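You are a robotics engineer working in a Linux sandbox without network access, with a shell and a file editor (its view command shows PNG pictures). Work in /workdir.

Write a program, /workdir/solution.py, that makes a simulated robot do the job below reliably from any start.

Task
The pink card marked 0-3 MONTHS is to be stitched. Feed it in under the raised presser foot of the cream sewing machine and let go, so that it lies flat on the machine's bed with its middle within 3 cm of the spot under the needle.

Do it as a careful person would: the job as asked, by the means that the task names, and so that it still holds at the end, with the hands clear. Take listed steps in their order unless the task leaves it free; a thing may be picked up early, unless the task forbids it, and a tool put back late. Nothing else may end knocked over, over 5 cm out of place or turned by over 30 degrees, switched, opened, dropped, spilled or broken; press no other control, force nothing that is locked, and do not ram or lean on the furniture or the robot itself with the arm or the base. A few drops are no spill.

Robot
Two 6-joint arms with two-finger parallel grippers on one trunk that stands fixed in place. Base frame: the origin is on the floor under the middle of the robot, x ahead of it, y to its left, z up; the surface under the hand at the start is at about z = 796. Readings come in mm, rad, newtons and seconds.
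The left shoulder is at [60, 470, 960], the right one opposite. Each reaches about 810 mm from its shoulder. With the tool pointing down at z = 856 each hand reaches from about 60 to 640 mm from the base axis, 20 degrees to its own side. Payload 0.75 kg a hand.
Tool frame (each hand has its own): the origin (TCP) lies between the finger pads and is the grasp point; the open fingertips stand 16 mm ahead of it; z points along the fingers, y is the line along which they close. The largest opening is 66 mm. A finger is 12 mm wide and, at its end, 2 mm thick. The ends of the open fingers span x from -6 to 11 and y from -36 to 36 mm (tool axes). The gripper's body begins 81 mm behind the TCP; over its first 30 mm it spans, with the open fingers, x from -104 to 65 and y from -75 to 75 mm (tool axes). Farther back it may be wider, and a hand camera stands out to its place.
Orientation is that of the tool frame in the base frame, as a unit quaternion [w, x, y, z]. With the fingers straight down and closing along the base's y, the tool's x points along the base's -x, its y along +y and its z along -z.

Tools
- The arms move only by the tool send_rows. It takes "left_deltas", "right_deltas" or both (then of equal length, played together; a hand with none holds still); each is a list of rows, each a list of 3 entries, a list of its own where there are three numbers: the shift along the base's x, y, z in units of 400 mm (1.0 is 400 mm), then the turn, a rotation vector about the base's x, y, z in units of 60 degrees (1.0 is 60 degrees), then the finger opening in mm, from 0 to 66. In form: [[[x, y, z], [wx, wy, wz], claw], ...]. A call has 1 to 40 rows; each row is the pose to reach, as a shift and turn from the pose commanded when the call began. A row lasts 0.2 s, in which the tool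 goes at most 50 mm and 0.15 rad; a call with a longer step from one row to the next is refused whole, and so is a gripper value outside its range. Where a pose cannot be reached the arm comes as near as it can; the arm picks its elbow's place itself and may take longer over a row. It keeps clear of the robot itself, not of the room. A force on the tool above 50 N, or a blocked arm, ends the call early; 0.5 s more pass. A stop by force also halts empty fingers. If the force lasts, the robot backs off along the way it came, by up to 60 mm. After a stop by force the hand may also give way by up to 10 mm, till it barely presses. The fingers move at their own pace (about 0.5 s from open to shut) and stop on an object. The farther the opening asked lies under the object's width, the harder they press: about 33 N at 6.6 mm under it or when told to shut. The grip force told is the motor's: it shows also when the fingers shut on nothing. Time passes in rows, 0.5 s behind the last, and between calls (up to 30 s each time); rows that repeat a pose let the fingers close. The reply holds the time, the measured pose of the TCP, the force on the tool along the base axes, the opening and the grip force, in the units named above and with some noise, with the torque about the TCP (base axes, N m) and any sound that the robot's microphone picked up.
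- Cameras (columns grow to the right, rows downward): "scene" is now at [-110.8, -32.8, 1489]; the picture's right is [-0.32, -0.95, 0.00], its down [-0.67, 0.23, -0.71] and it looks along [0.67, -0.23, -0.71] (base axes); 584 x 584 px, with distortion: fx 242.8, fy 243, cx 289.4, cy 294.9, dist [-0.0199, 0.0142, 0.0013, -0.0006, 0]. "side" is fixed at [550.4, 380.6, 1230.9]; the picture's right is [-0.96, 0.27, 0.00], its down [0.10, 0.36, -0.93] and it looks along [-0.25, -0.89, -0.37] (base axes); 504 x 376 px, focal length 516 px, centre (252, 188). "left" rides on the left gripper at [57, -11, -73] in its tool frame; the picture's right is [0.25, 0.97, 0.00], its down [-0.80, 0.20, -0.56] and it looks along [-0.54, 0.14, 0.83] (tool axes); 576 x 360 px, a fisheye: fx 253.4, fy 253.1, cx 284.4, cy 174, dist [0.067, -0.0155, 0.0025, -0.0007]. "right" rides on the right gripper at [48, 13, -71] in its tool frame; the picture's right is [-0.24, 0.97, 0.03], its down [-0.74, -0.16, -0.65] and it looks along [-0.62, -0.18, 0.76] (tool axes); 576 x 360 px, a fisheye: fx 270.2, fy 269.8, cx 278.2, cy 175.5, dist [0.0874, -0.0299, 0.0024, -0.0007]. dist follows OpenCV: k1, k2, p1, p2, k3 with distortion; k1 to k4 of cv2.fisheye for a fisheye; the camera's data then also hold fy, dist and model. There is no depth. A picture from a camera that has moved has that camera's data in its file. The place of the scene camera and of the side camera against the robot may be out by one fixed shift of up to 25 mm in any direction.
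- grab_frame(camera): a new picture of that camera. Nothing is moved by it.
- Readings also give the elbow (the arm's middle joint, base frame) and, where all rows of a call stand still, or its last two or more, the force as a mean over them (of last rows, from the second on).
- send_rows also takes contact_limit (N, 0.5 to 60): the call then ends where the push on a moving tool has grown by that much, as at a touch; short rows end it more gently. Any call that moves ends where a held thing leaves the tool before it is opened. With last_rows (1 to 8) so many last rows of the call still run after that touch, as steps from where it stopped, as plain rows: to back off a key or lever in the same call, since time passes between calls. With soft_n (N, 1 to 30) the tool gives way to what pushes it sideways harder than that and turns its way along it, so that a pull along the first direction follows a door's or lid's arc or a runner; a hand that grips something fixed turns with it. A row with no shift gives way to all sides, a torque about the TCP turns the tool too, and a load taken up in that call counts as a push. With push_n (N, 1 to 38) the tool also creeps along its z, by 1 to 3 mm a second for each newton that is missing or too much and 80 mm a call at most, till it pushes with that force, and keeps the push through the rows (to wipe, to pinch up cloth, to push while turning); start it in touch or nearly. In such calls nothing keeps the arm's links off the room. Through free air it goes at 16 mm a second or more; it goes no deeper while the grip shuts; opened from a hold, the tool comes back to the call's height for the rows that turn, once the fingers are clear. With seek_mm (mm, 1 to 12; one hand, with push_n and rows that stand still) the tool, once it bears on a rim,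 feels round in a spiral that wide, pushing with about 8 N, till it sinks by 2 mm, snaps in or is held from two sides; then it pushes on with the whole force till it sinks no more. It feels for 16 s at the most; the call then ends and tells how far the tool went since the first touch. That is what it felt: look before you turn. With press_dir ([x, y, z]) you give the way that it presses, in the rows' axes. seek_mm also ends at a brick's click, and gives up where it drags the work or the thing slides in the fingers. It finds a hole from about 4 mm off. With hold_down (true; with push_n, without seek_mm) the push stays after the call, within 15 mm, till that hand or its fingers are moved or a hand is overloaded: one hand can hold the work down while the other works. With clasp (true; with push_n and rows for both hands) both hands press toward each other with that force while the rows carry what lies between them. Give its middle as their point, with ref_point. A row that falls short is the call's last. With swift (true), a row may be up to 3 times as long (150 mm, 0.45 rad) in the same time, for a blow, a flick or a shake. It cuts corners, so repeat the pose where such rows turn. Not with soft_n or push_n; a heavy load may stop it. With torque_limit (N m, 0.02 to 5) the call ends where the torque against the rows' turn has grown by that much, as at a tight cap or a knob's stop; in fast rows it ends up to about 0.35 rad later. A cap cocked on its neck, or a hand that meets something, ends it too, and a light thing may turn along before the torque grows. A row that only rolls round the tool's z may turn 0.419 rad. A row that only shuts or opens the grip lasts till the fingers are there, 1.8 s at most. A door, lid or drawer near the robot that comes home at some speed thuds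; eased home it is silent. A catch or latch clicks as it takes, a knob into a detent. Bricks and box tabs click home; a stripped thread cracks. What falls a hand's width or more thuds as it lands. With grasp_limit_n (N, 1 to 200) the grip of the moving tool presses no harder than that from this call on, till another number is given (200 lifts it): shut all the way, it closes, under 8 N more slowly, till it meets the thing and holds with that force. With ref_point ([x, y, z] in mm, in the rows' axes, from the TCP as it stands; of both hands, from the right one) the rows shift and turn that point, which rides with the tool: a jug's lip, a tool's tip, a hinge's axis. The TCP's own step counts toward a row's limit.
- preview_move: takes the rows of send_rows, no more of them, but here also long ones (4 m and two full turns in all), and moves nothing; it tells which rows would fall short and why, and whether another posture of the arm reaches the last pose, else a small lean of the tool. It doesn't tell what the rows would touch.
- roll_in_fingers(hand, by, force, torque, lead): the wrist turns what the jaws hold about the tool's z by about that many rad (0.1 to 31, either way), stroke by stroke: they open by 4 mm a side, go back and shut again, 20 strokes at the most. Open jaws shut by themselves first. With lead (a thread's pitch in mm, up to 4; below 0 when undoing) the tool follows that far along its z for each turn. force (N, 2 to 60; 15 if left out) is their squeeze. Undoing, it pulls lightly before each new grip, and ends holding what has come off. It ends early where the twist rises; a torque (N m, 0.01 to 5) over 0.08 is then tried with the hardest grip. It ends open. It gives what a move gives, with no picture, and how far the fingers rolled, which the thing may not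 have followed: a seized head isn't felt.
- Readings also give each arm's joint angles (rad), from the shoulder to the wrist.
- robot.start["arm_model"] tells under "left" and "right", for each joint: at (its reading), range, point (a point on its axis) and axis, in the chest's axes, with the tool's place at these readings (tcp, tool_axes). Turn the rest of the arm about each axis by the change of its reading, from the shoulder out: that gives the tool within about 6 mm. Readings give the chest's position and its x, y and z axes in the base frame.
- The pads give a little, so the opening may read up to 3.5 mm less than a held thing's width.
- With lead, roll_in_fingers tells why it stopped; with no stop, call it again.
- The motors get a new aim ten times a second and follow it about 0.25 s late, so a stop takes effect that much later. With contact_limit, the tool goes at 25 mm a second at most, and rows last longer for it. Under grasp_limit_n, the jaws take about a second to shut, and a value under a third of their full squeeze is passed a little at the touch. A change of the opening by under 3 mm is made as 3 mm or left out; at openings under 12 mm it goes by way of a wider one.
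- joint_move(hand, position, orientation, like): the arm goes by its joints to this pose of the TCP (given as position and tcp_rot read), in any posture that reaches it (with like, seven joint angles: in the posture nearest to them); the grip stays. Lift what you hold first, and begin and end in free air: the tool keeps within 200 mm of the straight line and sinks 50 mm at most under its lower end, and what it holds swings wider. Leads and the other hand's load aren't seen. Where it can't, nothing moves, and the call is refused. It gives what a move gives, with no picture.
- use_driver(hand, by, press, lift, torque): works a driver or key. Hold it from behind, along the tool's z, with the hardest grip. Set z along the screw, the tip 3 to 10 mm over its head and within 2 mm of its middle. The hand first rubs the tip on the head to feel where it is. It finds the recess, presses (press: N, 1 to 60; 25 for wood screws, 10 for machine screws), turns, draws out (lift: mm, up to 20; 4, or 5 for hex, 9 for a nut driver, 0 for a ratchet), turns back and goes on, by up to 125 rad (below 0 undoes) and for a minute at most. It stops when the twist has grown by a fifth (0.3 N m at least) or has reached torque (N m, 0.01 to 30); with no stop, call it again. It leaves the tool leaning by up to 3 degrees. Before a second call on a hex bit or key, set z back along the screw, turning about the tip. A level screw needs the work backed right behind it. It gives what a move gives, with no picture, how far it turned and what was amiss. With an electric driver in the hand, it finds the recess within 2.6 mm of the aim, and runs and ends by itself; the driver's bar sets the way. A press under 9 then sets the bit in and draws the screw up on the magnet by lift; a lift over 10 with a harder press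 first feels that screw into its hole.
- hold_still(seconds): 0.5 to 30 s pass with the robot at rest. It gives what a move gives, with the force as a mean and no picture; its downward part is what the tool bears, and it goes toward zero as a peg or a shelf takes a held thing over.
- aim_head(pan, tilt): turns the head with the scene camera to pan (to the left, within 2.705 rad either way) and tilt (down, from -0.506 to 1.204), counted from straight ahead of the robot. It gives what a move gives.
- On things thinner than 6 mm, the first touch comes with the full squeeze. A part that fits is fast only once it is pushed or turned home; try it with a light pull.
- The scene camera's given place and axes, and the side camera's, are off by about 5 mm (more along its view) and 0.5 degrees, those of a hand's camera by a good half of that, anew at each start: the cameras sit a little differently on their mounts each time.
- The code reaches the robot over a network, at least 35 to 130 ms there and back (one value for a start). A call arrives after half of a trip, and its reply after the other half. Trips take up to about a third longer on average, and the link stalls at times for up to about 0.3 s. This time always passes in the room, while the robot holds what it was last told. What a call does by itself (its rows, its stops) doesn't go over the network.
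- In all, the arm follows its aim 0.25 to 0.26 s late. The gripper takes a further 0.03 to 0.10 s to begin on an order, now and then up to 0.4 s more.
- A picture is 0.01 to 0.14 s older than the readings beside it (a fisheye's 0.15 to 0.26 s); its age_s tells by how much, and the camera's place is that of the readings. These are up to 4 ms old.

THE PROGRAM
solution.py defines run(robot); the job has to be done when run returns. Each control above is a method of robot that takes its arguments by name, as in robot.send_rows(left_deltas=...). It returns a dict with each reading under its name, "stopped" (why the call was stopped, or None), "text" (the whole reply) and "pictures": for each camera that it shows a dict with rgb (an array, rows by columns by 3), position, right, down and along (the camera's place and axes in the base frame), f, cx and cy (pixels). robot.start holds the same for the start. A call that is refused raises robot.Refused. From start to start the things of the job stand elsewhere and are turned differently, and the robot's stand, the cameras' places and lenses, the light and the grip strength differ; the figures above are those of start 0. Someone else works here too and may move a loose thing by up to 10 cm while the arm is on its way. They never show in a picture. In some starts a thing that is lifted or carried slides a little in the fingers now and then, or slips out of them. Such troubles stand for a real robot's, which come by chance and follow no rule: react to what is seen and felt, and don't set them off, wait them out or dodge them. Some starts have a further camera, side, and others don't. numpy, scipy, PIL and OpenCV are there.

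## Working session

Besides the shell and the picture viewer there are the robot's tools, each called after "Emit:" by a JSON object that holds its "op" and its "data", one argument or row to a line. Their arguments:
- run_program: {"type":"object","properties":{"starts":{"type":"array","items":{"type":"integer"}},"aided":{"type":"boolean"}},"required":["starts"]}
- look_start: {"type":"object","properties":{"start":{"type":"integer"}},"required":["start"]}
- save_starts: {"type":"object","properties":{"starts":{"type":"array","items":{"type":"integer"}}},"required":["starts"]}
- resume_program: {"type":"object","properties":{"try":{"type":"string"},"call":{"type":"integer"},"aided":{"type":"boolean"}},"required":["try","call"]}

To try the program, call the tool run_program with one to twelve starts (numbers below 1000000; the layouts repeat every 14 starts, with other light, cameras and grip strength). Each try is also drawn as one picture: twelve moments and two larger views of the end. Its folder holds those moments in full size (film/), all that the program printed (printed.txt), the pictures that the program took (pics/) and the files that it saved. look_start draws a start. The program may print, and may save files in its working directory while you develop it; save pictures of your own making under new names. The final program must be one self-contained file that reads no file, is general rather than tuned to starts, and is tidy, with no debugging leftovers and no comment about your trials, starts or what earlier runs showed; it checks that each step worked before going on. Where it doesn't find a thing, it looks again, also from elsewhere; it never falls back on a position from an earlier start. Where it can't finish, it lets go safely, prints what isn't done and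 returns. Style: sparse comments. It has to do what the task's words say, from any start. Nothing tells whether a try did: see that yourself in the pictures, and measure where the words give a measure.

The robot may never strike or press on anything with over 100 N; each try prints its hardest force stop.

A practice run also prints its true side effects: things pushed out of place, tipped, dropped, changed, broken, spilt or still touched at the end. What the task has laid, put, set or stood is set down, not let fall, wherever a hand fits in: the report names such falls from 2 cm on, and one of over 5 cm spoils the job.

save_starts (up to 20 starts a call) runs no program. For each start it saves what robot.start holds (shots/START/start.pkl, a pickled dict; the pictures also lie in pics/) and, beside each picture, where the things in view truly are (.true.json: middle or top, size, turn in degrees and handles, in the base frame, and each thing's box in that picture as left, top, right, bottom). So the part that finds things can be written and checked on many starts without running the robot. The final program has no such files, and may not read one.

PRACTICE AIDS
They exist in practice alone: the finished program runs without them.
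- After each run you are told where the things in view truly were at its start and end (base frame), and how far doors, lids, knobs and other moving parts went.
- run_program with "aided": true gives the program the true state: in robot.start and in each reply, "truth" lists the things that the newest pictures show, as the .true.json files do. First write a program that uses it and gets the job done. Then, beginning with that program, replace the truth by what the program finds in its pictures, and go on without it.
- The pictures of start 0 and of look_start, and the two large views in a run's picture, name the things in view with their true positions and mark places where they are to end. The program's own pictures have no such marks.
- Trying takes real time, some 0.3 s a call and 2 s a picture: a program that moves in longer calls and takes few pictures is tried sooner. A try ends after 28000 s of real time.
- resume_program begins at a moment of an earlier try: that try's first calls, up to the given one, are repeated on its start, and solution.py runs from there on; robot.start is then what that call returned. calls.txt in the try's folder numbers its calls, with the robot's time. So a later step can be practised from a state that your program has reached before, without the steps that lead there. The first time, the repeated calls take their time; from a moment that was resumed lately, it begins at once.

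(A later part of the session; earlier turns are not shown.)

```bash
cd /workdir/dev; cat p3_arm.py p4_plan.py
```

```text
# ---------------------------------------------------------------- arms

UPPER, FORE, HAND, CRANK = 305.85, 300.0, 199.8, 0.196
TIP = 16.0
LOWEST = np.array([-1.7, -1.4, 0.42, -2.85, -1.72, -2.85])
HIGHEST = np.array([1.7, 1.16, 2.58, 2.85, 2.05, 2.85])
LEVEL_TOOL = np.array([[0.0, 0, 1], [0, 1, 0], [-1, 0, 0]])


def tool_axes(yaw, pitch, roll=0):
    """Fingers heading along yaw and dipped by pitch; at roll 0 they close sideways, at 90 up and down."""
    return Rotation.from_euler("ZYX", [yaw, pitch, roll], degrees=True).as_matrix() @ LEVEL_TOOL


def between(a, b, count):
    """So many poses along the straight way from pose a to pose b, without a."""
    turn = Rotation.from_matrix(b[1] @ a[1].T).as_rotvec(degrees=True)
    return [(a[0] + (b[0] - a[0]) * t, turn_by(turn * t) @ a[1]) for t in np.arange(1, count + 1) / count]


def rows_needed(a, b, step, turn=0.13):
    angle = Rotation.from_matrix(b[1] @ a[1].T).magnitude()
    return int(np.ceil(max(np.linalg.norm(b[0] - a[0]) / step, angle / turn, 1)))


def in_range(path):
    return (path > LOWEST).all() and (path < HIGHEST).all()


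def cheapest(options, rate):
    """Of (cost, option) pairs, the (total, result) with the least cost plus rate(option)[0]."""
    best = (np.inf, None)
    for cost, option in sorted(options, key=lambda o: o[0]):
        if cost >= best[0]:
            break
        more, result = rate(option)
        if cost + more < best[0]:
            best = (cost + more, result)
    return best


class Arm:
    """One arm's model and motions. shift and twist say how far the hand truly is from its reading."""

    def __init__(self, robot, side, readings):
        self.robot, self.side, self.readings = robot, side, readings
        self.sign = 1 if side == "right" else -1
        self.senses = np.array([self.sign, 1, 1, self.sign, 1, self.sign])
        self.shoulder = np.add(readings["chest position"], readings["arm_model"][side]["point"][1])
        self.way_out, self.backward = [], np.zeros(6, bool)
        self.forget()

    def forget(self):
        self.shift, self.twist = np.zeros(3), np.eye(3)

    def read_pose(self):
        w, x, y, z = self.readings[self.side + "_tcp_rot"]
        return np.array(self.readings[self.side + "_position"], float), Rotation.from_quat([x, y, z, w]).as_matrix()

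    def pose(self):
        position, axes = self.read_pose()
        return position + self.shift, self.twist @ axes

    def camera(self):
        point, axes = self.pose()
        return point + axes @ [52, 0, -72]

    def fit_error(self, view, rim, hidden, corners, spread, thick=0.0):
        """The shift and turn of the hand that make its camera see the corners on this rim."""
        point = self.read_pose()[0]
        offset = corners.mean(0) - flat_box(view, rim, corners[0, 2])[0].origin
        return Outline(view, rim, hidden, lambda x: point + (corners - x[:3] - point) @ turn_by(x[3:]),
                       [spread] * 3 + [3.5] * 3, thick, np.r_[offset, 0, 0, 0])

    def joints(self):
        angles = np.array(self.readings[self.side + "_joint angles"])
        return np.delete(angles, 2) * self.senses

    def chain(self, q):
        """Elbows, wrists, tool points and tool axes for rows of joint angles."""
        upper = Rotation.from_euler("ZY", np.c_[q[:, 0], q[:, 1] + CRANK])
        fore = Rotation.from_euler("ZY", np.c_[q[:, 0], q[:, 1] + q[:, 2] - np.pi / 2])
        axes = (fore * Rotation.from_euler("XYX", q[:, 3:])).as_matrix() @ LEVEL_TOOL
        elbow = self.shoulder + upper.apply([0, 0, UPPER])
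        wrist = elbow + fore.apply([FORE, 0, 0])
        return elbow, wrist, wrist + HAND * axes[:, :, 2], axes

    def solve(self, poses, after=None):
        """Joint angles for the poses, with the wrist bent one way throughout, or None."""
        points, axes = np.array([p[0] for p in poses]), np.array([p[1] for p in poses])
        wrist = points - HAND * axes[:, :, 2] - self.shoulder
        cos = ((wrist ** 2).sum(1) - UPPER ** 2 - FORE ** 2) / (2 * UPPER * FORE)
        if np.abs(cos).max() >= 1:
            return None
        bend, waist = np.arccos(cos), np.arctan2(wrist[:, 1], wrist[:, 0])
        lean = np.arccos(unit(wrist)[:, 2]) - np.arctan2(FORE * np.sin(bend), UPPER + FORE * cos)
        m = Rotation.from_euler("ZY", np.c_[waist, lean + bend - np.pi / 2]).inv().as_matrix() @ axes @ LEVEL_TOOL.T
        both = np.stack([np.c_[waist, lean - CRANK, bend + CRANK, np.arctan2(s * m[:, 1, 0], -s * m[:, 2, 0]),
                               s * np.arccos(np.clip(m[:, 0, 0], -1, 1)), np.arctan2(s * m[:, 0, 1], s * m[:, 0, 2])]
                         for s in (1, -1)], 1)
        paths = [both[:, 0], both[:, 1]]
        if after is not None:
            return min(paths, key=lambda path: np.abs(path[0] - after).sum())
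        return min(paths, key=lambda path: np.abs(path[:, 3]).max() + 9 * (not in_range(path)))

    def balls(self, q, width):
        """The arm as balls: their middles for each row of q, their radii, and which are on the fingers."""
        fingers = [(x * a, y * (width / 2 + b), z, r) for x in (-1, 1) for y in (-1, 1)
                   for a, b, z, r in ((6, 4, 0, 5), (12, 10, -25, 10), (19, 13, -52, 13))]
        rail = [(x, y, -93, 17) for x in (-9, 9) for y in (-63, -38, 38, 63)]
        body = [(-82, -8, -126, 30), (-82, 8, -126, 30), (58, 12 * self.sign, -80, 17),
                (-5, 0, -116, 37), (0, 0, -160, 36), (0, 0, -200, 38)]
        tool = np.array(fingers + rail + body, float)
        elbow, wrist, point, axes = self.chain(q)
        links = [elbow + (wrist - elbow) * t for t in (0, 0.25, 0.45, 0.65, 0.83)]
        links += [elbow + (self.shoulder - elbow) * t for t in (0.2, 0.4, 0.6)]
        middles = np.concatenate([point[:, None] + tool[:, :3] @ axes.transpose(0, 2, 1), np.stack(links, 1)], 1)
        radii = np.r_[tool[:, 3], [36.0] * len(links)]
        return middles, radii, np.arange(len(radii)) < len(fingers)

    def rate(self, poses, width, room, after=None, watched=None):
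        """(cost, joint path) of going through the poses; watched are points the head should see at the end."""
        q = self.solve(poses, after)
        if q is None or not in_range(q) or np.abs(q[:, 4]).min() < 0.15 or (np.abs(np.diff(q, axis=0)) > 1.4).any():
            return np.inf, None
        middles, radii, fingers = self.balls(q, width)
        gaps = room.distance(middles) - radii
        gap = gaps[:, ~fingers].min()
        if gap < 7 or gaps[:, fingers].min() < 1:
            return np.inf, None
        cost = (max(28 - gap, 0) / 7) ** 2 + 5 * max(0.8 - q[:, 2].min(), 0) + 8 * max(q[:, 2].max() - 2.35, 0)
        cost += 5 * max(0.3 - np.abs(q[:, 4]).min(), 0) + 5 * max(np.abs(q[:, 4]).max() - 1.45, 0)
        if watched is not None:
            sights, seen = unit(watched - room.eye), middles[-1] - room.eye
            cost += 4 * (np.linalg.norm(np.cross(sights[:, None], seen), axis=-1) < radii + 4).any(1).mean()
        return cost, q

    def slack(self, q):
        """How much farther each joint trails its command when it turns backward than when it turns forward."""
        wrist = self.chain(q[None])[1][0] - self.shoulder
        return np.array([5, 8 + 0.072 * np.hypot(*wrist[:2]), 15, 4, 6, 4]) / 1000

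    def play(self, path, width, **options):
        """Run along a joint path from its first row, taking up the slack of each joint that reverses."""
        at = path[0]
        aims, widths = [at - self.backward * self.slack(at)], []
        for q, w in zip(path[1:], np.broadcast_to(width, len(path) - 1)):
            moves = np.abs(q - at) > 0.002
            backward = np.where(moves, q < at, self.backward)
            if (backward != self.backward)[1:3].any():
                aims.append(at - backward * self.slack(at))
                widths.append(w)
            at, self.backward = np.where(moves, q, at), backward
            aims.append(at - backward * self.slack(at))
            widths.append(w)
        poses = list(zip(*self.chain(np.array(aims))[2:]))
        steps = [(*pose, float(w)) for a, b, w in zip(poses, poses[1:], widths)
                 for pose in between(a, b, rows_needed(a, b, 49, 0.148))]
        for first in range(0, len(steps), 40):
            start = steps[first - 1] if first else poses[0]
            rows = [[((p - start[0]) / 400).tolist(),
                     (Rotation.from_matrix(axes @ start[1].T).as_rotvec(degrees=True) / 60).tolist(), w]
                    for p, axes, w in steps[first:first + 40]]
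            self.call(self.robot.send_rows, **{self.side + "_deltas": rows}, **options)

    def call(self, control, **arguments):
        try:
            reply = control(**arguments)
        except self.robot.Refused as refusal:
            raise Setback(f"a move was refused: {refusal}") from refusal
        self.readings.update(reply)
        if reply["stopped"]:
            raise Setback(f"a move was stopped: {reply['stopped']}")

    def trace(self, poses, width, **options):
        """Go through the poses, one a row."""
        read = [(point - self.shift, self.twist.T @ axes) for point, axes in poses]
        path = self.solve([self.read_pose()] + read, self.joints())
        if path is None:
            raise Setback(f"a pose is out of the {self.side} arm's reach")
        self.play(path, width, **options)

    def follow(self, poses, width, step=25, **options):
        """Go along straight lines through the poses."""
        path = [self.pose()]
        for pose in poses:
            path += between(path[-1], pose, rows_needed(path[-1], pose, step))
        self.trace(path[1:], width, **options)

    def reach(self, pose, width, step=25, within=2.5):
        """Go straight to the pose and make up for what the soft joints lag."""
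        for _ in range(3):
            self.follow([pose], width, step)
            miss = np.linalg.norm(self.pose()[0] - pose[0])
            if miss < within:
                return
            if miss > 22:
                break
        if miss > 8:
            raise Setback(f"the {self.side} hand fell {miss:.0f} mm short")

    def set_fingers(self, widths):
        self.trace([self.pose()] * len(widths), widths)

    def press_down(self, level, **push):
        """Let the shut fingers sink till they bear on something, which should be at about this level."""
        for _ in range(5):
            start, height = self.joints(), self.pose()[0][2]
            self.trace([self.pose()] * 6, 0, **push)
            self.backward = np.where(np.abs(self.joints() - start) > 0.003, self.joints() < start, self.backward)
            if self.pose()[0][2] < level - 15:
                break
            if height - 2.5 < self.pose()[0][2] < level + 10:
                return
        raise Setback("the fingers did not come to bear on the card")

    def back_out(self):
        """Leave the work by the shifts noted on the way in."""
        (point, axes), shifts, self.way_out = self.pose(), self.way_out, []
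        if shifts:
            width = np.clip(self.readings[self.side + "_width"], 0, 66)
            self.follow([(point + shift, axes) for shift in np.cumsum(shifts, 0)], width, step=40)

    def travel(self, goal, room, width=66):
        """Go by the joints to goal, through the way point that keeps best clear of the room."""
        self.forget()
        start, random = self.joints(), np.random.default_rng(0)
        if np.abs(goal - start).max() < 0.04:
            return

        def path_by(via, count):
            t = np.linspace(0, 1, count + 1)[:, None]
            return start + (goal - start) * t + 4 * t * (1 - t) * via

        ends = self.balls(np.array([start, goal]), width)[0]
        bulge = 0.15 * np.linalg.norm(ends[1] - ends[0], axis=1).max() * np.sin(np.linspace(0, np.pi, 31))

        def rate(via):
            q = path_by(via, 30)
            if (q < np.minimum(LOWEST, start) - 0.03).any() or (q > np.maximum(HIGHEST, start) + 0.03).any():
                return np.inf, None
            middles, radii, _ = self.balls(q, width)
            gap = (room.distance(middles) - radii).min(1)
            wanted = np.minimum(np.linspace(gap[0], gap[-1], 31) + bulge, 70)
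            spare = gap.min() - min(gap[0], gap[-1], 25)
            return np.mean((np.maximum(wanted - gap, 0) / 18) ** 2) - min(spare, 0), (via, spare)

        vias = [np.zeros(6)] + [random.normal([0, -0.3, 0, 0, 0, 0], [0.2, 0.25, 0.3, 0.1, 0.3, 0.3]) * size
                                for size in np.linspace(0.2, 1.5, 150)]
        _, found = cheapest([(2 * np.linalg.norm(via), via) for via in vias], rate)
        if found is None or found[1] < -15:
            raise Setback(f"no clear way for the {self.side} arm")
        for count in range(2, 120, 2):
            path = path_by(found[0], count)
            poses = list(zip(*self.chain(path)[2:]))
            if all(rows_needed(a, b, 40) == 1 for a, b in zip(poses, poses[1:])):
                break
        # Rows cannot take the wrist through its straight posture; that stretch is gone by the joints.
        straight = np.flatnonzero(np.abs(path[:, 4]) < 0.25)
        if np.abs(path[:, 4]).min() < 0.12:
            if straight[0] > 0:
                self.play(path[:straight[0] + 1], width)
            self.turn_joints(path[straight[-1]])
            path = np.vstack([self.joints(), path[straight[-1] + 1:]])
        self.play(np.vstack([path, goal]), width)
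        if np.abs(self.joints() - goal).max() > 0.25:
            raise Setback(f"the {self.side} arm did not get to its posture")

    def turn_joints(self, q):
        _, _, points, axes = self.chain(q[None])
        x, y, z, w = Rotation.from_matrix(axes[0]).as_quat().tolist()
        self.backward = q < self.joints()
        self.call(self.robot.joint_move, hand=self.side, position=points[0].tolist(), orientation=[w, x, y, z],
                  like=np.insert(q * self.senses, 2, 0).tolist())

    def rest_joints(self):
        return np.array([-0.75 * self.sign, -0.45, 1.45, 0.0, 1.85, 0.0])


# ---------------------------------------------------------------- the room and the plans

STAY_IN = 20.0      # the card's middle stays this far inside the bench's edge
FEED_PITCH = 8.0
AIM = np.array([0.0, 8.0, 0.0])


class Room:
    """What has been seen: bench, machine and other standing things, and the shared scale."""

    def __init__(self, eye, scale, bench=None, machine=None, posts=()):
        self.eye, self.scale, self.bench, self.machine, self.posts = eye, scale, bench, machine, posts
        base = Place([0, 0, 0], 0)
        boxes = [(base, 1, [-220, -605, DECK_TOP - 60], [DECK_FRONT, 605, DECK_TOP]),
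                 (base, 1, [-220, -70, DECK_TOP], [-70, 70, 1600])]
        boxes += [(base, 1, [0, y - 60, DECK_TOP], [120, y + 60, 985]) for y in (-470, 470)]
        if bench:
            boxes.append((bench, scale, [0, -1500, -37], [700, 1500, 0]))
            boxes.append((bench, scale, [35, -1500, -300], [700, 1500, 0]))
            boxes += [(post, scale, [-35, -35, 0], [35, 35, 135]) for post in posts]
        if machine:
            parts = [([-BED_FRONT, -295, -BED_HEIGHT], [92, BED_LEFT, 0]),      # bed
                     (HEAD_MIDDLE - HEAD, HEAD_MIDDLE + HEAD),
                     ([-50, -30, 110], [-35, 10, 155]),                         # tension dial
                     ([-57, 36, 113], [20, 56, 133]),                           # foot lever
                     ([-42, -295, 112], [58, 0, 232]),                          # arm
                     ([-70, -295, 0], [75, -175, 232]),                         # column
                     ([-13, -10, 21], [22, 10, 27]),                            # presser foot
                     ([-4, -4, 21], [20, 4, 80])]                               # needle and bar
            boxes += [(machine, scale, low, high) for low, high in parts]
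        self.boxes = [(Place(frame.world(np.add(high, low) / 2 * size), frame.yaw), np.subtract(high, low) / 2 * size)
                      for frame, size, low, high in boxes]

    def with_card(self, card):
        room = copy.copy(self)
        room.boxes = self.boxes + ([(card, np.r_[CARD * self.scale, 3])] if card else [])
        return room

    def distance(self, points):
        return np.min([box_distance(frame.local(points), half) for frame, half in self.boxes], 0)

    def inside_bed(self, point):
        """How far a point lies inside the bed's sides."""
        u, v, _ = self.machine.local(point) / self.scale
        return min(u + BED_FRONT, 92 - u, BED_LEFT - v, v + 175) * self.scale

    def from_foot(self, points):
        """How far points lie from the presser foot, seen from above."""
        return box_distance(self.machine.local(points)[:, :2] / self.scale - [4.5, 0], [17.5, 10]) * self.scale

    def inside_bench(self, point):
        return self.bench.local(point)[0]

    def on_bed(self, card):
        return card.origin[2] > self.machine.origin[2] - 10

    def card_rim(self, card):
        return card.world([(*(CARD * p * self.scale), 0) for p in itertools.product((-1, 0, 1), repeat=2) if any(p)])


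def plan_look(arms, room, card):
    """An arm and its joints for a look at the card from well above it."""
    options = [(abs(pitch - 60) / 15 + abs(turn) / 40 + (190 - away) / 40 + 4 * (arm.side == "left"), (arm, turn, pitch, away))
               for arm, turn, pitch, away in itertools.product(arms, (-30, 0, 30), (45, 60, 75), (190, 150))]

    def rate(option):
        arm, turn, pitch, away = option
        axes = tool_axes(heading(card.origin - arm.shoulder) + turn, pitch)
        cost, q = arm.rate([(card.origin + axes @ [0.25 * away, 0, -away], axes)], 66, room, watched=room.card_rim(card))
        if q is None:
            return np.inf, None
        middles, radii, _ = arm.balls(q, 66)
        return cost + max(70 - (room.distance(middles) - radii).min(), 0) / 8, (arm, q[0])

    return cheapest(options, rate)[1]


def plan_slide(arms, room, card, shift):
    """How to press on the card and draw it by shift, or part of it: arm, joints to look from, spot, axes, shift."""
    on_bed, options = room.on_bed(card), []
    inside = room.inside_bed if on_bed else room.inside_bench
    if on_bed:
        spots = itertools.product(range(-48, 49, 6), (-22, -11, 0, 11, 22))
        leans = [(yaw, pitch, abs(pitch - 40) / 8) for yaw in range(-90, 61, 15) for pitch in (30, 35, 40, 46)]
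    else:
        spots = itertools.product((-40, -25, -12, 0, 12, 25, 40), (-14, 0, 14))
        leans = [(yaw, pitch, abs(yaw) / 60 + abs(pitch - 66) / 16)
                 for yaw in (-20, 0, 20, 40) for pitch in (35, 42, 50, 58, 66, 76)]
    for (u, v), share in itertools.product(list(spots), (1, 0.85, 0.7, 0.5, 0.3)):
        spot = card.world([u * room.scale, v * room.scale, CARD_THICK / 2])
        support = min(inside(spot), inside(spot + share * shift))
        to_foot = room.from_foot(np.linspace(spot, spot + share * shift, 5)).min()
        if support < 13 or to_foot < 12:
            continue
        cost = 18 * (1 - share) + (u / 50) ** 2 + (v / 22) ** 2
        cost += max((20 if on_bed else 32) - support, 0) / 6 + max(22 - to_foot, 0) / 4
        for arm, (yaw, pitch, lean_cost) in itertools.product(arms, leans):
            yaw += room.machine.yaw if on_bed else heading(card.origin + shift / 2 - arm.shoulder)
            options.append((cost + lean_cost + 3 * (arm.side == "left"), (arm, spot, yaw, pitch, share * shift)))

    def rate(option):
        arm, spot, yaw, pitch, part = option
        axes, looking = tool_axes(yaw, pitch), tool_axes(yaw, max(pitch, 48))
        look = (spot + looking @ [0, 0, -120]) if on_bed else (card.origin + looking @ [12, 0, -110])
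        press = touching(spot, axes)
        points = [press + 15 * UP, press, press + part / 2, press + part + 20 * UP, press + part]
        cost, q = arm.rate([(look, looking)] + [(p, axes) for p in points], 0, room, watched=room.card_rim(card) + part)
        return cost, q is not None and (arm, q[0], spot, axes, part)

    return cheapest(options, rate)[1]


def touching(spot, axes):
    """The tool point at which the lowest corner of the shut fingertips is on the spot."""
    return spot - axes @ [6, 0, TIP]


def grasp_poses(room, card, tip, yaw, pitch):
    """Poses to look from, to start from, with the lower finger under the card, and with the card's end raised."""
    axes, ahead, slope = tool_axes(yaw, pitch, 90), turn_z(yaw)[:, 0], np.radians(pitch)
    under = tip - 22 * axes[:, 2] - 16 * UP + 6 * axes[:, 2] + 33 * axes[:, 1]
    beyond = ((room.card_rim(card) - tip) @ ahead).max()
    raised = tip + UP * (beyond * np.sin(slope) + 4) + ahead * beyond * (1 - np.cos(slope)) - TIP * axes[:, 2]
    look = card.origin - 118 * axes[:, 2] + 62 * axes[:, 1] + 14 * axes[:, 0]
    return [(p, axes) for p in (look, under - 45 * ahead + 22 * UP, under - 38 * ahead + 3 * UP, under, raised)]


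def feed_poses(room, held, yaw, side, across):
    """Poses to look from, before the foot, with the card under it, and drawn back; and where the card then lies.

    held is the card's place in a level frame at the fingertips that heads along the fingers."""
    machine, scale = room.machine, room.scale
    inward = turn_z(machine.yaw + side)
    hand = Place([0, 0, 0], machine.yaw + yaw)
    middle = hand.world(held.origin)
    tip = machine.origin - inward[:, 0] * ((BED_LEFT if side else BED_FRONT) * scale + 3)
    tip = tip + inward[:, 1] * (across + (machine.axes @ AIM - middle) @ inward[:, 1])
    card = Place(tip + middle, hand.yaw + held.yaw)
    axes = tool_axes(hand.yaw, FEED_PITCH, 90)
    height = 5 + room.card_rim(held)[:, 0].max() * np.sin(np.radians(FEED_PITCH))
    fed = tip + UP * max(height, 14) - TIP * axes[:, 2]
    before = fed - 55 * inward[:, 0] + 4 * UP
    look = machine.world([PLATE_BEHIND * scale, 0, 82]) - hand.axes[:, 0] * 125 * scale + 14 * axes[:, 0]
    return [(p, axes) for p in (look, before, fed, fed - 55 * hand.axes[:, 0])], card


def plan_feed(arm, room, held, only=None):
    """(cost, (way, poses, joints)) for laying the held card on the bed with the fingertips just off its side."""
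    options = []
    for yaw, side, across in itertools.product(range(-90, 61, 10), (0, -90), (0, -15, 15)):
        if abs(yaw - side) <= 60 and (only is None or (side == only[1] and abs(yaw - only[0]) <= 20)):
            poses, card = feed_poses(room, held, yaw, side, across)
            support = room.inside_bed(card.origin)
            if support >= (22 if only is None else 17):
                cost = max(31 - support, 0) / 3 + abs(across) / 10 + (abs(yaw - side) / 45) ** 2 + 0.5 * (side != 0)
                options.append((cost + (abs(yaw - only[0]) / 5 if only else 0), ((yaw, side), poses, card)))

    def rate(option):
        way, poses, card = option
        cost, q = arm.rate(poses + poses[1:2], 30, room, watched=room.card_rim(card) + poses[1][0] - poses[2][0])
        return cost, (way, poses, q)

    return cheapest(options, rate)


def carry_poses(room, raised, before, yaw):
    """Up and in over the bench, then across to the pose before the foot."""
    inward = room.bench.axes[:, 0]
    top = raised[0] + 35 * inward
    top[2] = before[0][2] + 12
    return [(raised[0] + 25 * UP + 15 * inward, raised[1]), (top, tool_axes(yaw, FEED_PITCH + 4, 90)),
            (before[0] + 12 * UP, before[1])]


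def plan_take(arm, room, cards):
    """Of (cost, card place) pairs, the best one with a grasp and a feed to go with it, or None."""
    options, feeds = [], {}
    for base_cost, card in cards:
        for turn, pitch, across in itertools.product(range(-40, 71, 10), (10, 15, 20, 26, 33), (0, -11, 11, -24, 24)):
            yaw = room.bench.yaw + turn
            out = max(room.inside_bench(card.origin) + 11 + 4 * abs(np.sin(np.radians(turn))), 33 * room.scale)
            tip = card.origin + room.bench.axes @ [-out, across, 0]
            grip = -box_distance(card.local(tip)[:2], CARD * room.scale)
            if grip >= 15:
                cost = base_cost + max(23 - grip, 0) / 2 + (pitch - 10) / 8 + (turn / 50) ** 2 + abs(across) / 30
                options.append((cost, (card, tip, yaw, pitch, (turn, across))))

    def rate(option):
        card, tip, yaw, pitch, key = option
        poses = grasp_poses(room, card, tip, yaw, pitch)
        cost, q = arm.rate(poses[:-1], 66, room)
        if q is None:
            return np.inf, None
        held = Place(Place(tip, yaw).local(card.origin), card.yaw - yaw)
        if key not in feeds:
            feeds[key] = plan_feed(arm, room, held)
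        feed_cost, feed = feeds[key]
        if feed is None:
            return np.inf, None
        stops = poses[-1:] + carry_poses(room, poses[-1], feed[1][1], yaw)
        way = stops[:1] + [pose for a, b in zip(stops, stops[1:]) for pose in between(a, b, rows_needed(a, b, 30, 0.2))]
        carry_cost, carried = arm.rate(way, 3, room, after=q[-1])
        rim = room.card_rim(held)[:, [1, 2, 0]] + [0, 0, TIP]
        if carried is None or min(room.distance(p + rim @ axes.T).min() for p, axes in way[2:]) < 6:
            return np.inf, None
        at_machine = arm.rate(feed[1], 30, room, after=carried[-1])[1]
        if at_machine is None:
            return np.inf, None
        return cost + feed_cost + carry_cost / 2, dict(
            card=card, grasp=poses, yaw=yaw, held=held, way=feed[0], at_card=q[0], at_machine=at_machine[0])

    return cheapest(options, rate)[1]
```

```bash
cd /workdir/dev; cat p5_job.py tail.py
```

```text
# ---------------------------------------------------------------- the job

HEAD_AIMS = [(-0.3, 0.75), (-0.55, 0.7), (0.1, 0.7), (-0.3, 0.95), (-0.9, 0.75), (0.6, 0.75)]
PRESS = dict(push_n=3, press_dir=[0, 0, -1])


class Job:
    def __init__(self, robot):
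        self.robot, self.readings = robot, dict(robot.start)
        self.arms = [Arm(robot, side, self.readings) for side in ("right", "left")]
        self.room = Room(np.array(robot.start["pictures"]["scene"]["position"], float), 1.0)
        self.eye_shift, self.surveyed, self.card = np.zeros(3), False, None

    def view(self, camera="scene"):
        view = View(self.robot.grab_frame(camera=camera)["pictures"][camera])
        return view.moved(self.eye_shift) if camera == "scene" else view

    def park(self, arm):
        arm.back_out()
        rest = arm.rest_joints()
        if self.room.machine is None:
            arm.travel(np.r_[arm.joints()[0], rest[1:]], self.room)
        arm.travel(rest, self.room.with_card(self.card))

    def clear_hands(self):
        for arm in self.arms:
            self.park(arm)

    def bring(self, arm, joints):
        self.park(self.arms[arm is self.arms[0]])
        arm.back_out()
        arm.travel(joints, self.room.with_card(self.card))

    def map_room(self, view, z, scale):
        """Find the card at height z, and with it the bench's edge and the machine; True if all are there."""
        cards = [card for fit, card, _ in find_cards(view, z, scale) if fit.score > 0.75 and has_print(view, card, scale)]
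        bench = cards and find_bench(view, cards[0])
        machine = bench and find_machine(view, bench, scale)
        if machine:
            self.room = Room(view.origin, scale, bench, machine, find_posts(view, bench, machine, scale))
            self.card = cards[0]
        return bool(machine)

    def survey(self):
        """Map the room with the head, then tie that map to the arms by a hand's look at the card."""
        for pan, tilt in HEAD_AIMS:
            self.robot.aim_head(pan=pan, tilt=tilt)
            view = self.view()
            found = find_cards(view, 860, 1.06, free_size=True)
            if found:
                ratio = found[0][2] / (view.origin[2] - 860)
                scale = ratio * view.origin[2] / (1 + BENCH_HEIGHT * ratio)
                if self.map_room(view, BENCH_HEIGHT * scale, scale):
                    break
        else:
            raise Setback("the card, the bench's edge and the sewing machine were not all found")
        plan = plan_look(self.arms, self.room, self.card)
        if plan is None:
            raise Setback("the card is out of reach")
        arm, joints = plan
        self.look_at_card(arm, joints)
        shift, z, scale = reconcile(view.origin, self.card.origin, scale, -arm.shift, self.card.origin - arm.camera())
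        if not self.map_room(view.moved(shift), z, scale):
            raise Setback("the head's and the hand's pictures do not agree")
        self.eye_shift, self.surveyed = self.eye_shift + shift, True

    def see_cards(self):
        """Where the head sees the card lie flat, on the bench or on the bed: (score, place), the best first."""
        view, room, options = self.view(), self.room, []
        for frame in (room.bench, room.machine):
            for fit, card, _ in find_cards(view, frame.origin[2] + CARD_THICK / 2, room.scale, guess=self.card):
                expected = frame is room.machine or np.linalg.norm(card.origin - self.card.origin) < 130
                if (room.inside_bed(card.origin) > -8) == (frame is room.machine):
                    if fit.score > 0.4 if expected else fit.score > 0.85 and has_print(view, card, room.scale):
                        options.append((fit.score, card))
        return sorted(options, key=lambda option: -option[0])

    def locate_card(self):
        cards = self.see_cards()
        if not cards:
            raise Setback("the card is not seen lying flat on the bench or the bed")
        self.card = cards[0][1]

    def check_card(self):
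        """Make sure that the card has not been moved; False if the head cannot see it just now."""
        cards = self.see_cards()
        stays = [score for score, card in cards if np.linalg.norm(card.origin - self.card.origin) < 11
                 and abs(wrap(card.yaw - self.card.yaw, 180)) < 12]
        if cards and max(stays, default=0) < cards[0][0] - 0.15:
            self.card = cards[0][1]
            raise Setback("the card has been moved")
        return bool(cards)

    def look_at_card(self, arm, joints):
        self.bring(arm, joints)
        self.gauge_on_card(arm)
        self.check_card()

    def gauge_on_card(self, arm):
        """Learn from the hand's camera how the hand stands to the card."""
        view, card, scale = self.view(arm.side), self.card, self.room.scale
        spread = 10 if self.surveyed else 20

        def fits(contour):
            box, length, _ = flat_box(view, contour, card.origin[2])
            return np.linalg.norm(box.origin - card.origin) < 200 and 50 < length < 300

        fits = [arm.fit_error(view, *rim, card.world(rectangle(CARD * scale)), spread, CARD_THICK)
                for rim in pink_rims(view, fits)]
        fit = max(fits, key=lambda f: f.score, default=None)
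        if fit is None or fit.score < 0.55:
            raise Setback("the hand's camera does not show the card")
        if np.linalg.norm(fit.x[:3]) > 3.5 * spread or np.linalg.norm(fit.x[3:]) > 12:
            raise Setback("the card is no longer where it was seen")
        arm.shift, arm.twist = fit.x[:3], turn_by(fit.x[3:])

    def gauge_on_plate(self, arm):
        """Learn from the hand's camera how the hand stands to the needle plate."""
        view, machine, scale = self.view(arm.side), self.room.machine, self.room.scale
        point, fits = arm.read_pose()[0], []
        for rise in (-16, -8, 0, 8, 16):
            level = Place(machine.origin + rise * UP, machine.yaw)
            fits.append(find_plate(view, level, scale, 39, range(-9, 10, 3)))
        contrast, seen = max(fits, key=lambda f: f[0])
        rim = plate_rim(view, seen, scale, 7.0)
        for _ in range(2):
            if contrast < 0.3 or len(rim) < 30:
                raise Setback("the hand's camera does not show the needle plate")
            fit = arm.fit_error(view, rim, np.zeros(len(rim), bool), plate_corners(machine, scale), 10)
            rim = plate_rim(view.moved(fit.x[:3], fit.x[3:], point), machine, scale, 3.0)
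        if fit.score < 0.45 or np.linalg.norm(fit.x[:3]) > 35 or np.linalg.norm(fit.x[3:]) > 12:
            raise Setback("the needle plate is not where it was seen")
        return fit.x[:3], turn_by(fit.x[3:])

    def slide(self, shift):
        """Press on the card with the shut fingertips and draw it along."""
        plan = plan_slide(self.arms, self.room, self.card, shift)
        if plan is None:
            raise Setback("no hand can press on the card where it lies")
        arm, joints, spot, axes, shift = plan
        self.look_at_card(arm, joints)
        press = touching(spot, axes)
        arm.set_fingers([0])
        arm.way_out = [-50 * axes[:, 2]]
        arm.reach((press + 15 * UP, axes), 0, step=20)
        arm.way_out.insert(0, 35 * UP)
        arm.press_down(press[2], **PRESS)
        self.check_card()
        start = arm.pose()
        arm.follow([(start[0] + shift, start[1])], 0, step=10, **PRESS)
        self.card = Place(self.card.origin + (arm.pose()[0] - start[0]) * [1, 1, 0], self.card.yaw)
        arm.back_out()

    def slide_to_edge(self):
        room, card = self.room, self.card
        out = STAY_IN - room.inside_bench(card.origin)
        goals = [(abs(d) / 40, Place(card.origin + room.bench.axes @ [out, d, 0], card.yaw))
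                 for d in (0, 40, -40, 80, -80, 130, -130, 190, -190)]
        plan = plan_take(self.arms[0], room, goals)
        if plan is None:
            raise Setback("there is no place at the bench's edge from which the card can be fed")
        self.slide(plan["card"].origin - card.origin)

    def see_held(self, arm, held):
        """The card's place in the fingers, as the head sees it."""
        found = find_held(self.view(), arm.pose(), held, self.room.scale)
        if found is None:
            raise Setback("the card is not in the fingers")
        return found

    def take_and_feed(self, plan):
        arm, room = self.arms[0], self.room
        self.bring(arm, plan["at_machine"])
        at_machine = self.gauge_on_plate(arm)
        self.look_at_card(arm, plan["at_card"])

        _, high, low, under, raised = plan["grasp"]
        arm.follow([high], 66)
        arm.way_out = [high[0] - under[0]]
        arm.reach(low, 66, step=12)
        arm.way_out = [low[0] - under[0], high[0] - low[0]]
        arm.reach(under, 66, step=10)
        poses = between(arm.pose(), raised, 8)
        arm.trace(poses + poses[-1:] * 2, [58, 50, 42, 34, 26, 18, 9, 0, 0, 0])

        held = plan["held"]
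        way, (_, before, fed, back), _ = plan_feed(arm, room, held, only=plan["way"])[1]
        lifted, top, over = carry_poses(room, raised, before, plan["yaw"])
        arm.follow([lifted, top], 0, step=15)
        arm.shift, arm.twist = at_machine
        arm.reach(over, 0, step=20, within=5)
        held = self.see_held(arm, held)
        feed = plan_feed(arm, room, held, only=way)[1]
        if feed is None:
            raise Setback("the card sits too badly in the fingers")
        _, before, fed, back = feed[1]
        arm.reach(before, 0, step=12)
        arm.reach(fed, 0, step=10)
        arm.way_out = [back[0] - fed[0]]
        arm.set_fingers([8, 16, 24, 32, 40, 48, 48])
        self.card = Place(room.machine.origin, self.card.yaw)
        arm.back_out()

    def off_aim(self, card):
        return (self.room.machine.world(AIM) - card.origin) * [1, 1, 0]

    def step(self, within):
        """Do whatever the card's place calls for next; True when the job is done."""
        self.clear_hands()
        if self.surveyed:
            self.locate_card()
        else:
            self.survey()
        room, card = self.room, self.card
        if room.on_bed(card):
            if np.linalg.norm(self.off_aim(card)) <= within:
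                return True
            self.slide(self.off_aim(card))
            return False
        plan = plan_take(self.arms[0], room, [(0, card)])
        if plan:
            self.take_and_feed(plan)
        else:
            self.slide_to_edge()
        return False


def run(robot):
    job = Job(robot)
    for turn in range(10):
        try:
            if job.step(12):
                print("The card lies under the needle.")
                return
        except Setback as setback:
            print(f"Setback: {setback}.")
    job.clear_hands()
    print("Not done: the card does not lie under the needle.")


# ================= dev tail
import pickle, time, functools, traceback
np.set_printoptions(precision=1, suppress=True, linewidth=200)
LOG = []
TRUTH = {}
class Spy:
    def __init__(s, r):
        s.r = r; s.start = r.start; s.Refused = r.Refused; s.last = r.start; s.n = 0; s.note(r.start)
    def note(s, rep):
        for t in rep.get('truth') or []:
            if isinstance(t, dict): TRUTH[t['name']] = t
        if 'right_position' in rep: s.last = rep
        return rep
    def send_rows(s, **k):
        h = 'right' if 'right_deltas' in k else 'left'; rows = k[h + '_deltas']; p0 = np.array(s.last[h + '_position'])
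        rep = s.note(s.r.send_rows(**k)); s.n += 1
        s.rows = len(rows)
        return rep
    def joint_move(s, **k):
        s.n += 1; print('   #%d joint_move' % s.n, np.round(k['like'], 2).tolist()); return s.note(s.r.joint_move(**k))
    def aim_head(s, **k):
        s.n += 1; return s.note(s.r.aim_head(**k))
    def hold_still(s, **k):
        s.n += 1; return s.note(s.r.hold_still(**k))
    def grab_frame(s, camera):
        rep = s.note(s.r.grab_frame(camera=camera)); s.n += 1
        c = TRUTH.get('store card')
        print('   #%d pic %s [%d]' % (s.n, camera, len(LOG)), c and (c['centre'], c['yaw'], c['tilt']))
        j = JOB[0]
        fl = lambda p: p and (p.origin, p.yaw)
        LOG.append(dict(cam=camera, pic=rep['pictures'][camera], state={k: v for k, v in s.last.items() if k != 'pictures'}, T=dict(TRUTH), eye_shift=j.eye_shift, scale=j.room.scale, bench=fl(j.room.bench), machine=fl(j.room.machine), card=fl(j.card), by=traceback.extract_stack()[-3].name, err=[(a.shift, a.twist) for a in j.arms]))
        return rep
def show(v):
    if isinstance(v, Place): return 'P(%s %.1f)' % (v.origin, v.yaw)
    if isinstance(v, Outline): return 'O(%s sc%.2f %s)' % (v.x, v.score, v.sides)
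    if isinstance(v, Arm): return v.side
    if isinstance(v, np.ndarray) and v.shape == (3, 3): return 'R%s' % Rotation.from_matrix(v @ LEVEL_TOOL.T).as_euler('ZYX', degrees=True)
    if isinstance(v, (tuple, list)): return '(' + ' '.join(show(x) for x in v) + ')'
    if isinstance(v, dict): return '{' + ' '.join('%s=%s' % (k, show(x[-2] if k == 'grasp' else x)) for k, x in v.items()) + '}'
    if isinstance(v, float): return '%.3f' % v
    return str(v)
def spy(owner, name, before=False):
    f = owner[name] if isinstance(owner, dict) else getattr(owner, name)
    @functools.wraps(f)
    def g(*a, **k):
        if before: print('>', name, show(a[1:])[:60])
        t = time.process_time(); r = f(*a, **k)
        if not before: print(' ', name, '%.1fs' % (time.process_time() - t), show(r))
        return r
    owner.__setitem__(name, g) if isinstance(owner, dict) else setattr(owner, name, g)
for n in 'reconcile find_held find_bench find_machine find_posts plan_look plan_slide plan_take'.split():
    if n in globals(): spy(globals(), n)
_sc = Job.see_cards
def see_cards(s):
    r = _sc(s); print('  see', len(r), show([(float(a), b) for a, b in r[:1]])); return r
Job.see_cards = see_cards
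FITS = []
_fe = Arm.fit_error
def fe(s, *a, **k):
    FITS.append(_fe(s, *a, **k)); return FITS[-1]
Arm.fit_error = fe
def wrap_gauge(name):
    f = getattr(Job, name)
    def g(s, *a, **k):
        FITS.clear()
        try: return f(s, *a, **k)
        finally: print(' ', name, len(FITS), FITS and show(FITS[-1] if 'plate' in name else max(FITS, key=lambda f: f.score)))
    setattr(Job, name, g)
wrap_gauge('gauge_on_card'); wrap_gauge('gauge_on_plate')
_play = Arm.play
FILM = FILM_CAMS
def play(s, path, width, **k):
    p0 = s.read_pose()[0]; goal = s.chain(path[-1:])[2][0]
    try: _play(s, path, width, **k)
    finally:
        r = s.readings; h = s.side; names = [f.name for f in traceback.extract_stack()]
        print('   #%d t%.1f %s %s n%d' % (s.robot.n, r['t'], h[0], [n for n in names if hasattr(Arm, n)][0], s.robot.rows), goal - p0, 'miss', s.read_pose()[0] - goal, 'at', s.read_pose()[0], 'w', r[h + '_width'], 'F', np.array(r[h + '_force']).round(), r['stopped'] or '', *[l for l in r['text'].split('\n') if 'sound' in l or 'hear' in l or 'reach' in l])
        if 'take_and_feed' in names and 'travel' not in names:
            for c in FILM:
                if c in s.robot.start['pictures']: s.robot.grab_frame(c)
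Arm.play = play
for n in 'step slide take_and_feed first_look'.split():
    if hasattr(Job, n): spy(Job, n, True)
JOB = []
_init = Job.__init__
def _i(s, r): JOB[:] = [s]; _init(s, r)
Job.__init__ = _i
_run = run
def run(robot):
    import sys, io, contextlib
    buf = io.StringIO()
    try:
        with contextlib.redirect_stdout(buf): _run(Spy(robot))
    finally:
        open('trace.txt', 'w').write(buf.getvalue())
        print(' '.join(l.split()[1] if l[0] == '>' else l for l in buf.getvalue().split('\n') if l and l[0] != ' ' and not l.startswith('> step')))
        for l in LOG: l['pic'] = dict(l['pic'], rgb=cv2.imencode('.png', np.asarray(l['pic']['rgb'], np.uint8))[1])
        pickle.dump(LOG, open('log.pkl', 'wb'))
```

View /workdir/start0/pics/000_scene.png

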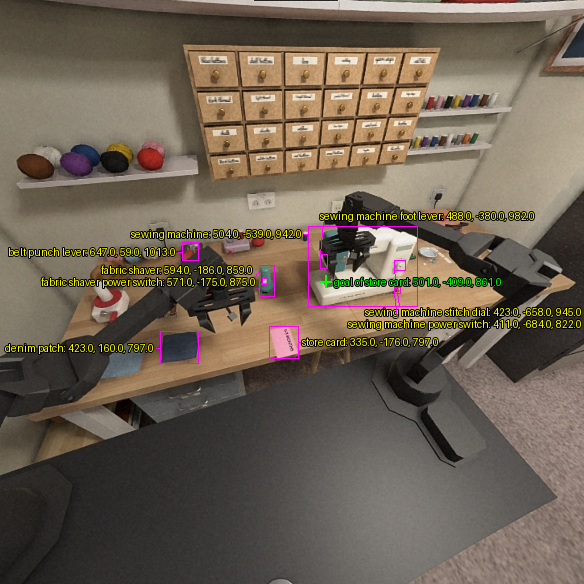

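```bash
cd /workdir; ls runs; ls runs/012*; cat dev/slides.py dev/mont.py dev/replay.py dev/t_plan.py; cat runs/012*0/trace.txt | cut -c1-220 | head -120
```

```text
002_start6
003_start0
004_start0
005_start3
006_start15
008_start0
009_start0
009_start3
010_start0
010_start15
011_start0
011_start1
012_start1
012_start2
012_start3
012_start4
runs/012_start1:
calls.txt
film
film.png
log.pkl
pics
printed.txt
solution.py
trace.txt

runs/012_start2:
calls.txt
film
film.png
log.pkl
pics
printed.txt
solution.py
trace.txt

runs/012_start3:
calls.txt
film
film.png
log.pkl
pics
printed.txt
solution.py
trace.txt

runs/012_start4:
calls.txt
film
film.png
log.pkl
pics
printed.txt
solution.py
trace.txt
import sys,re,glob,numpy as np
np.set_printoptions(precision=0, suppress=True, linewidth=200)
num=lambda s:np.array(re.findall(r'-?\d+\.?\d*',s),float)
for f in sorted(f for a in sys.argv[1:] for f in glob.glob(f'/workdir/runs/{a}/trace.txt')):
    T=open(f).read().split('> slide')[1:]
    for t in T:
        t=t.split('> take')[0];L=t.split('\n')
        try:
            pl=next(l for l in L if 'plan_slide' in l); n=num(pl.split('(')[1]); spot,ax,sh=n[6:9],n[9:12],n[12:15]
            g=num(next(l for l in L if 'gauge_on' in l).split('O(')[1])
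            P=[num(l.split(' at ')[1]) for l in L if 'press_down' in l]
            tr=[num(l.split('] (')[1]) for l in L if 'pic scene' in l and '] (' in l]
            fo=[num(l.split(' at ')[1]) for l in L if ' follow ' in l]
            p=np.radians(ax[1]); h=P[-1][2]+g[2]-spot[2]-16*np.sin(p)-6*np.cos(p)
            print(f.split('/')[3],pl.split('(')[1][0],ax[:2],'want',sh[:2],'finger',(fo[-1]-P[-1])[:2] if fo else None,'card',tr and (tr[-1]-tr[0])[[0,1,3]],'h %.1f'%h,'tilt',tr and tr[1][4],'Fz',P[-1][6],'n',len(P))
        except Exception as e: print(f.split('/')[3],'-',[l for l in L if 'Setb' in l])
import sys,pickle,numpy as np,cv2,glob
def loadlog(run):
    L=pickle.load(open(glob.glob(f'/workdir/runs/{run}/log.pkl')[0],'rb'))
    for l in L: l['pic']['rgb']=cv2.imdecode(l['pic']['rgb'],1)
    return L
def montage(ims,cols,w,out):
    h=max(int(i.shape[0]*w/i.shape[1]) for i in ims); rows=-(-len(ims)//cols); M=np.zeros((rows*h,cols*w,3),np.uint8)
    for k,i in enumerate(ims):
        i=cv2.resize(i,(w,int(i.shape[0]*w/i.shape[1])),interpolation=cv2.INTER_CUBIC if w>i.shape[1] else cv2.INTER_AREA); M[k//cols*h:k//cols*h+i.shape[0],k%cols*w:(k%cols+1)*w]=i
    cv2.imwrite(out,M[...,::-1])
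if __name__=='__main__':
    from cam import proj
    L=loadlog(sys.argv[1]); ims=[]; cols=int(sys.argv[2])
    for a in sys.argv[3:]:
        l=L[int(a.rstrip('z'))]; im=l['pic']['rgb'].copy()
        if a.endswith('z'):
            c=l['T']['store card']['centre'] if l['T'] else l['card'][0]
            u,v=proj(l['pic'],c)[0]; r=56 if l['cam']=='scene' else 120
            im=cv2.resize(cv2.getRectSubPix(im,(2*r,int(1.5*r)),(float(u),float(v))),(480,360),interpolation=cv2.INTER_CUBIC)
        cv2.putText(im,a,(5,20),0,.7,(255,255,0),2); ims.append(im)
    montage(ims,cols,min(1400//cols,576),'/workdir/m1.png')
exec(open('/workdir/dev/core.py').read())
from mont import loadlog, montage
from cam import load
np.set_printoptions(precision=1, suppress=True, linewidth=200)
S0=load(0)[0]
class Fake:
    Refused=ValueError
    def __init__(s,l): s.l=l; s.start=dict(S0); s.start.update(l['state'])
    def grab_frame(s,camera): return dict(pictures={camera:s.l['pic']})
def job_at(l):
    j=Job(Fake(l)); P=lambda p:p and Place(*p)
    j.eye_shift=l['eye_shift']; j.room=Room(j.room.eye+l['eye_shift'],l['scale'],P(l['bench']),P(l['machine'])); j.card=P(l['card']); j.gauged=bool(np.any(l['eye_shift']))
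    for a,(s,t) in zip(j.arms,l['err']): a.shift,a.twist=s,t
    return j
def draw(im,pts,col,k=1,line=False):
    pts=np.int32(np.round(((np.asarray(pts)+.5)*k-.5)*16))
    if line: cv2.polylines(im,[pts],True,col,1,cv2.LINE_AA,4)
    else:
        for p in pts: cv2.circle(im,tuple(map(int,p)),20,col,-1,cv2.LINE_AA,4)
def edge(c): return np.concatenate([np.linspace(a,b,12) for a,b in zip(c,np.roll(c,-1,0))])
import sys,time
exec(open('core.py').read())
from cam import load
for n in map(int,sys.argv[1:]):
    s,T=load(n);b=T['sewing machine bed'];sc=b['size'][0]/160.7;c=T['store card']
    M=Place(Place(b['top'],b['yaw']+90).world(np.array([-1.6,18.8,0])*sc),b['yaw']+90)
    B=Place(M.world(np.array([-227,0,-65.8])*sc),M.yaw)
    room=Room(s['pictures']['scene']['position'],sc,B,M,[Place(M.world(np.array([88,245,-65.8])*sc),0)])
    arms=[Arm(None,h,s) for h in('right','left')]
    card=Place(c['centre'],wrap(c['yaw'],180));t=time.time()
    out=STAY_IN-room.inside_bench(card.origin)
    P=plan_take(arms[0],room,[(abs(d)/40,Place(card.origin+B.axes@[out,d,0],card.yaw)) for d in(0,40,-40,80,-80,130,-130,190,-190)])
    if not P: print(n,'none');continue
    ax=P['grasp'][0][1];t1=time.time()
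    S=plan_slide(arms,room,card,P['card'].origin-card.origin);t2=time.time()
    lean=lambda a:(round(heading(a[:,2])-B.yaw),round(np.degrees(np.arcsin(-a[2,2]))))
    gap=lambda poses,w:(lambda m,r,f:round((room.distance(m)-r)[:,~f].min()))(*arms[0].balls(arms[0].solve(poses),w))
    F=plan_feed(arms[0],room,P['held'])
    _,laid=feed_poses(room,P['held'],*P['way'],0);o=[]
    for i in range(3):
        d=(M.world(AIM)-laid.origin)*[1,1,0]
        if np.linalg.norm(d)<5: break
        Z=plan_slide(arms,room,laid,d)
        if not Z: o.append(None);break
        o.append((Z[0].side[0],lean(Z[3]),M.local(Z[2])[:2].round().tolist(),round(np.linalg.norm(Z[4]))));laid=Place(laid.origin+Z[4],laid.yaw)
    print(n,'shift',((P['card'].origin-card.origin)@B.axes).round()[:2],S and (S[0].side[0],lean(S[3]),round(np.linalg.norm(S[4]))),'grasp',lean(ax),gap(P['grasp'][:-1],66),P['held'].origin[:2].round(),'feed',P['way'],gap(F[1][1],30),P['at_card'][3:].round(1),P['at_machine'][3:].round(1),o,'%.1f %.1f %.1f'%(t1-t,t2-t1,time.time()-t2))cat: 'runs/012*0/trace.txt': No such file or directory
```

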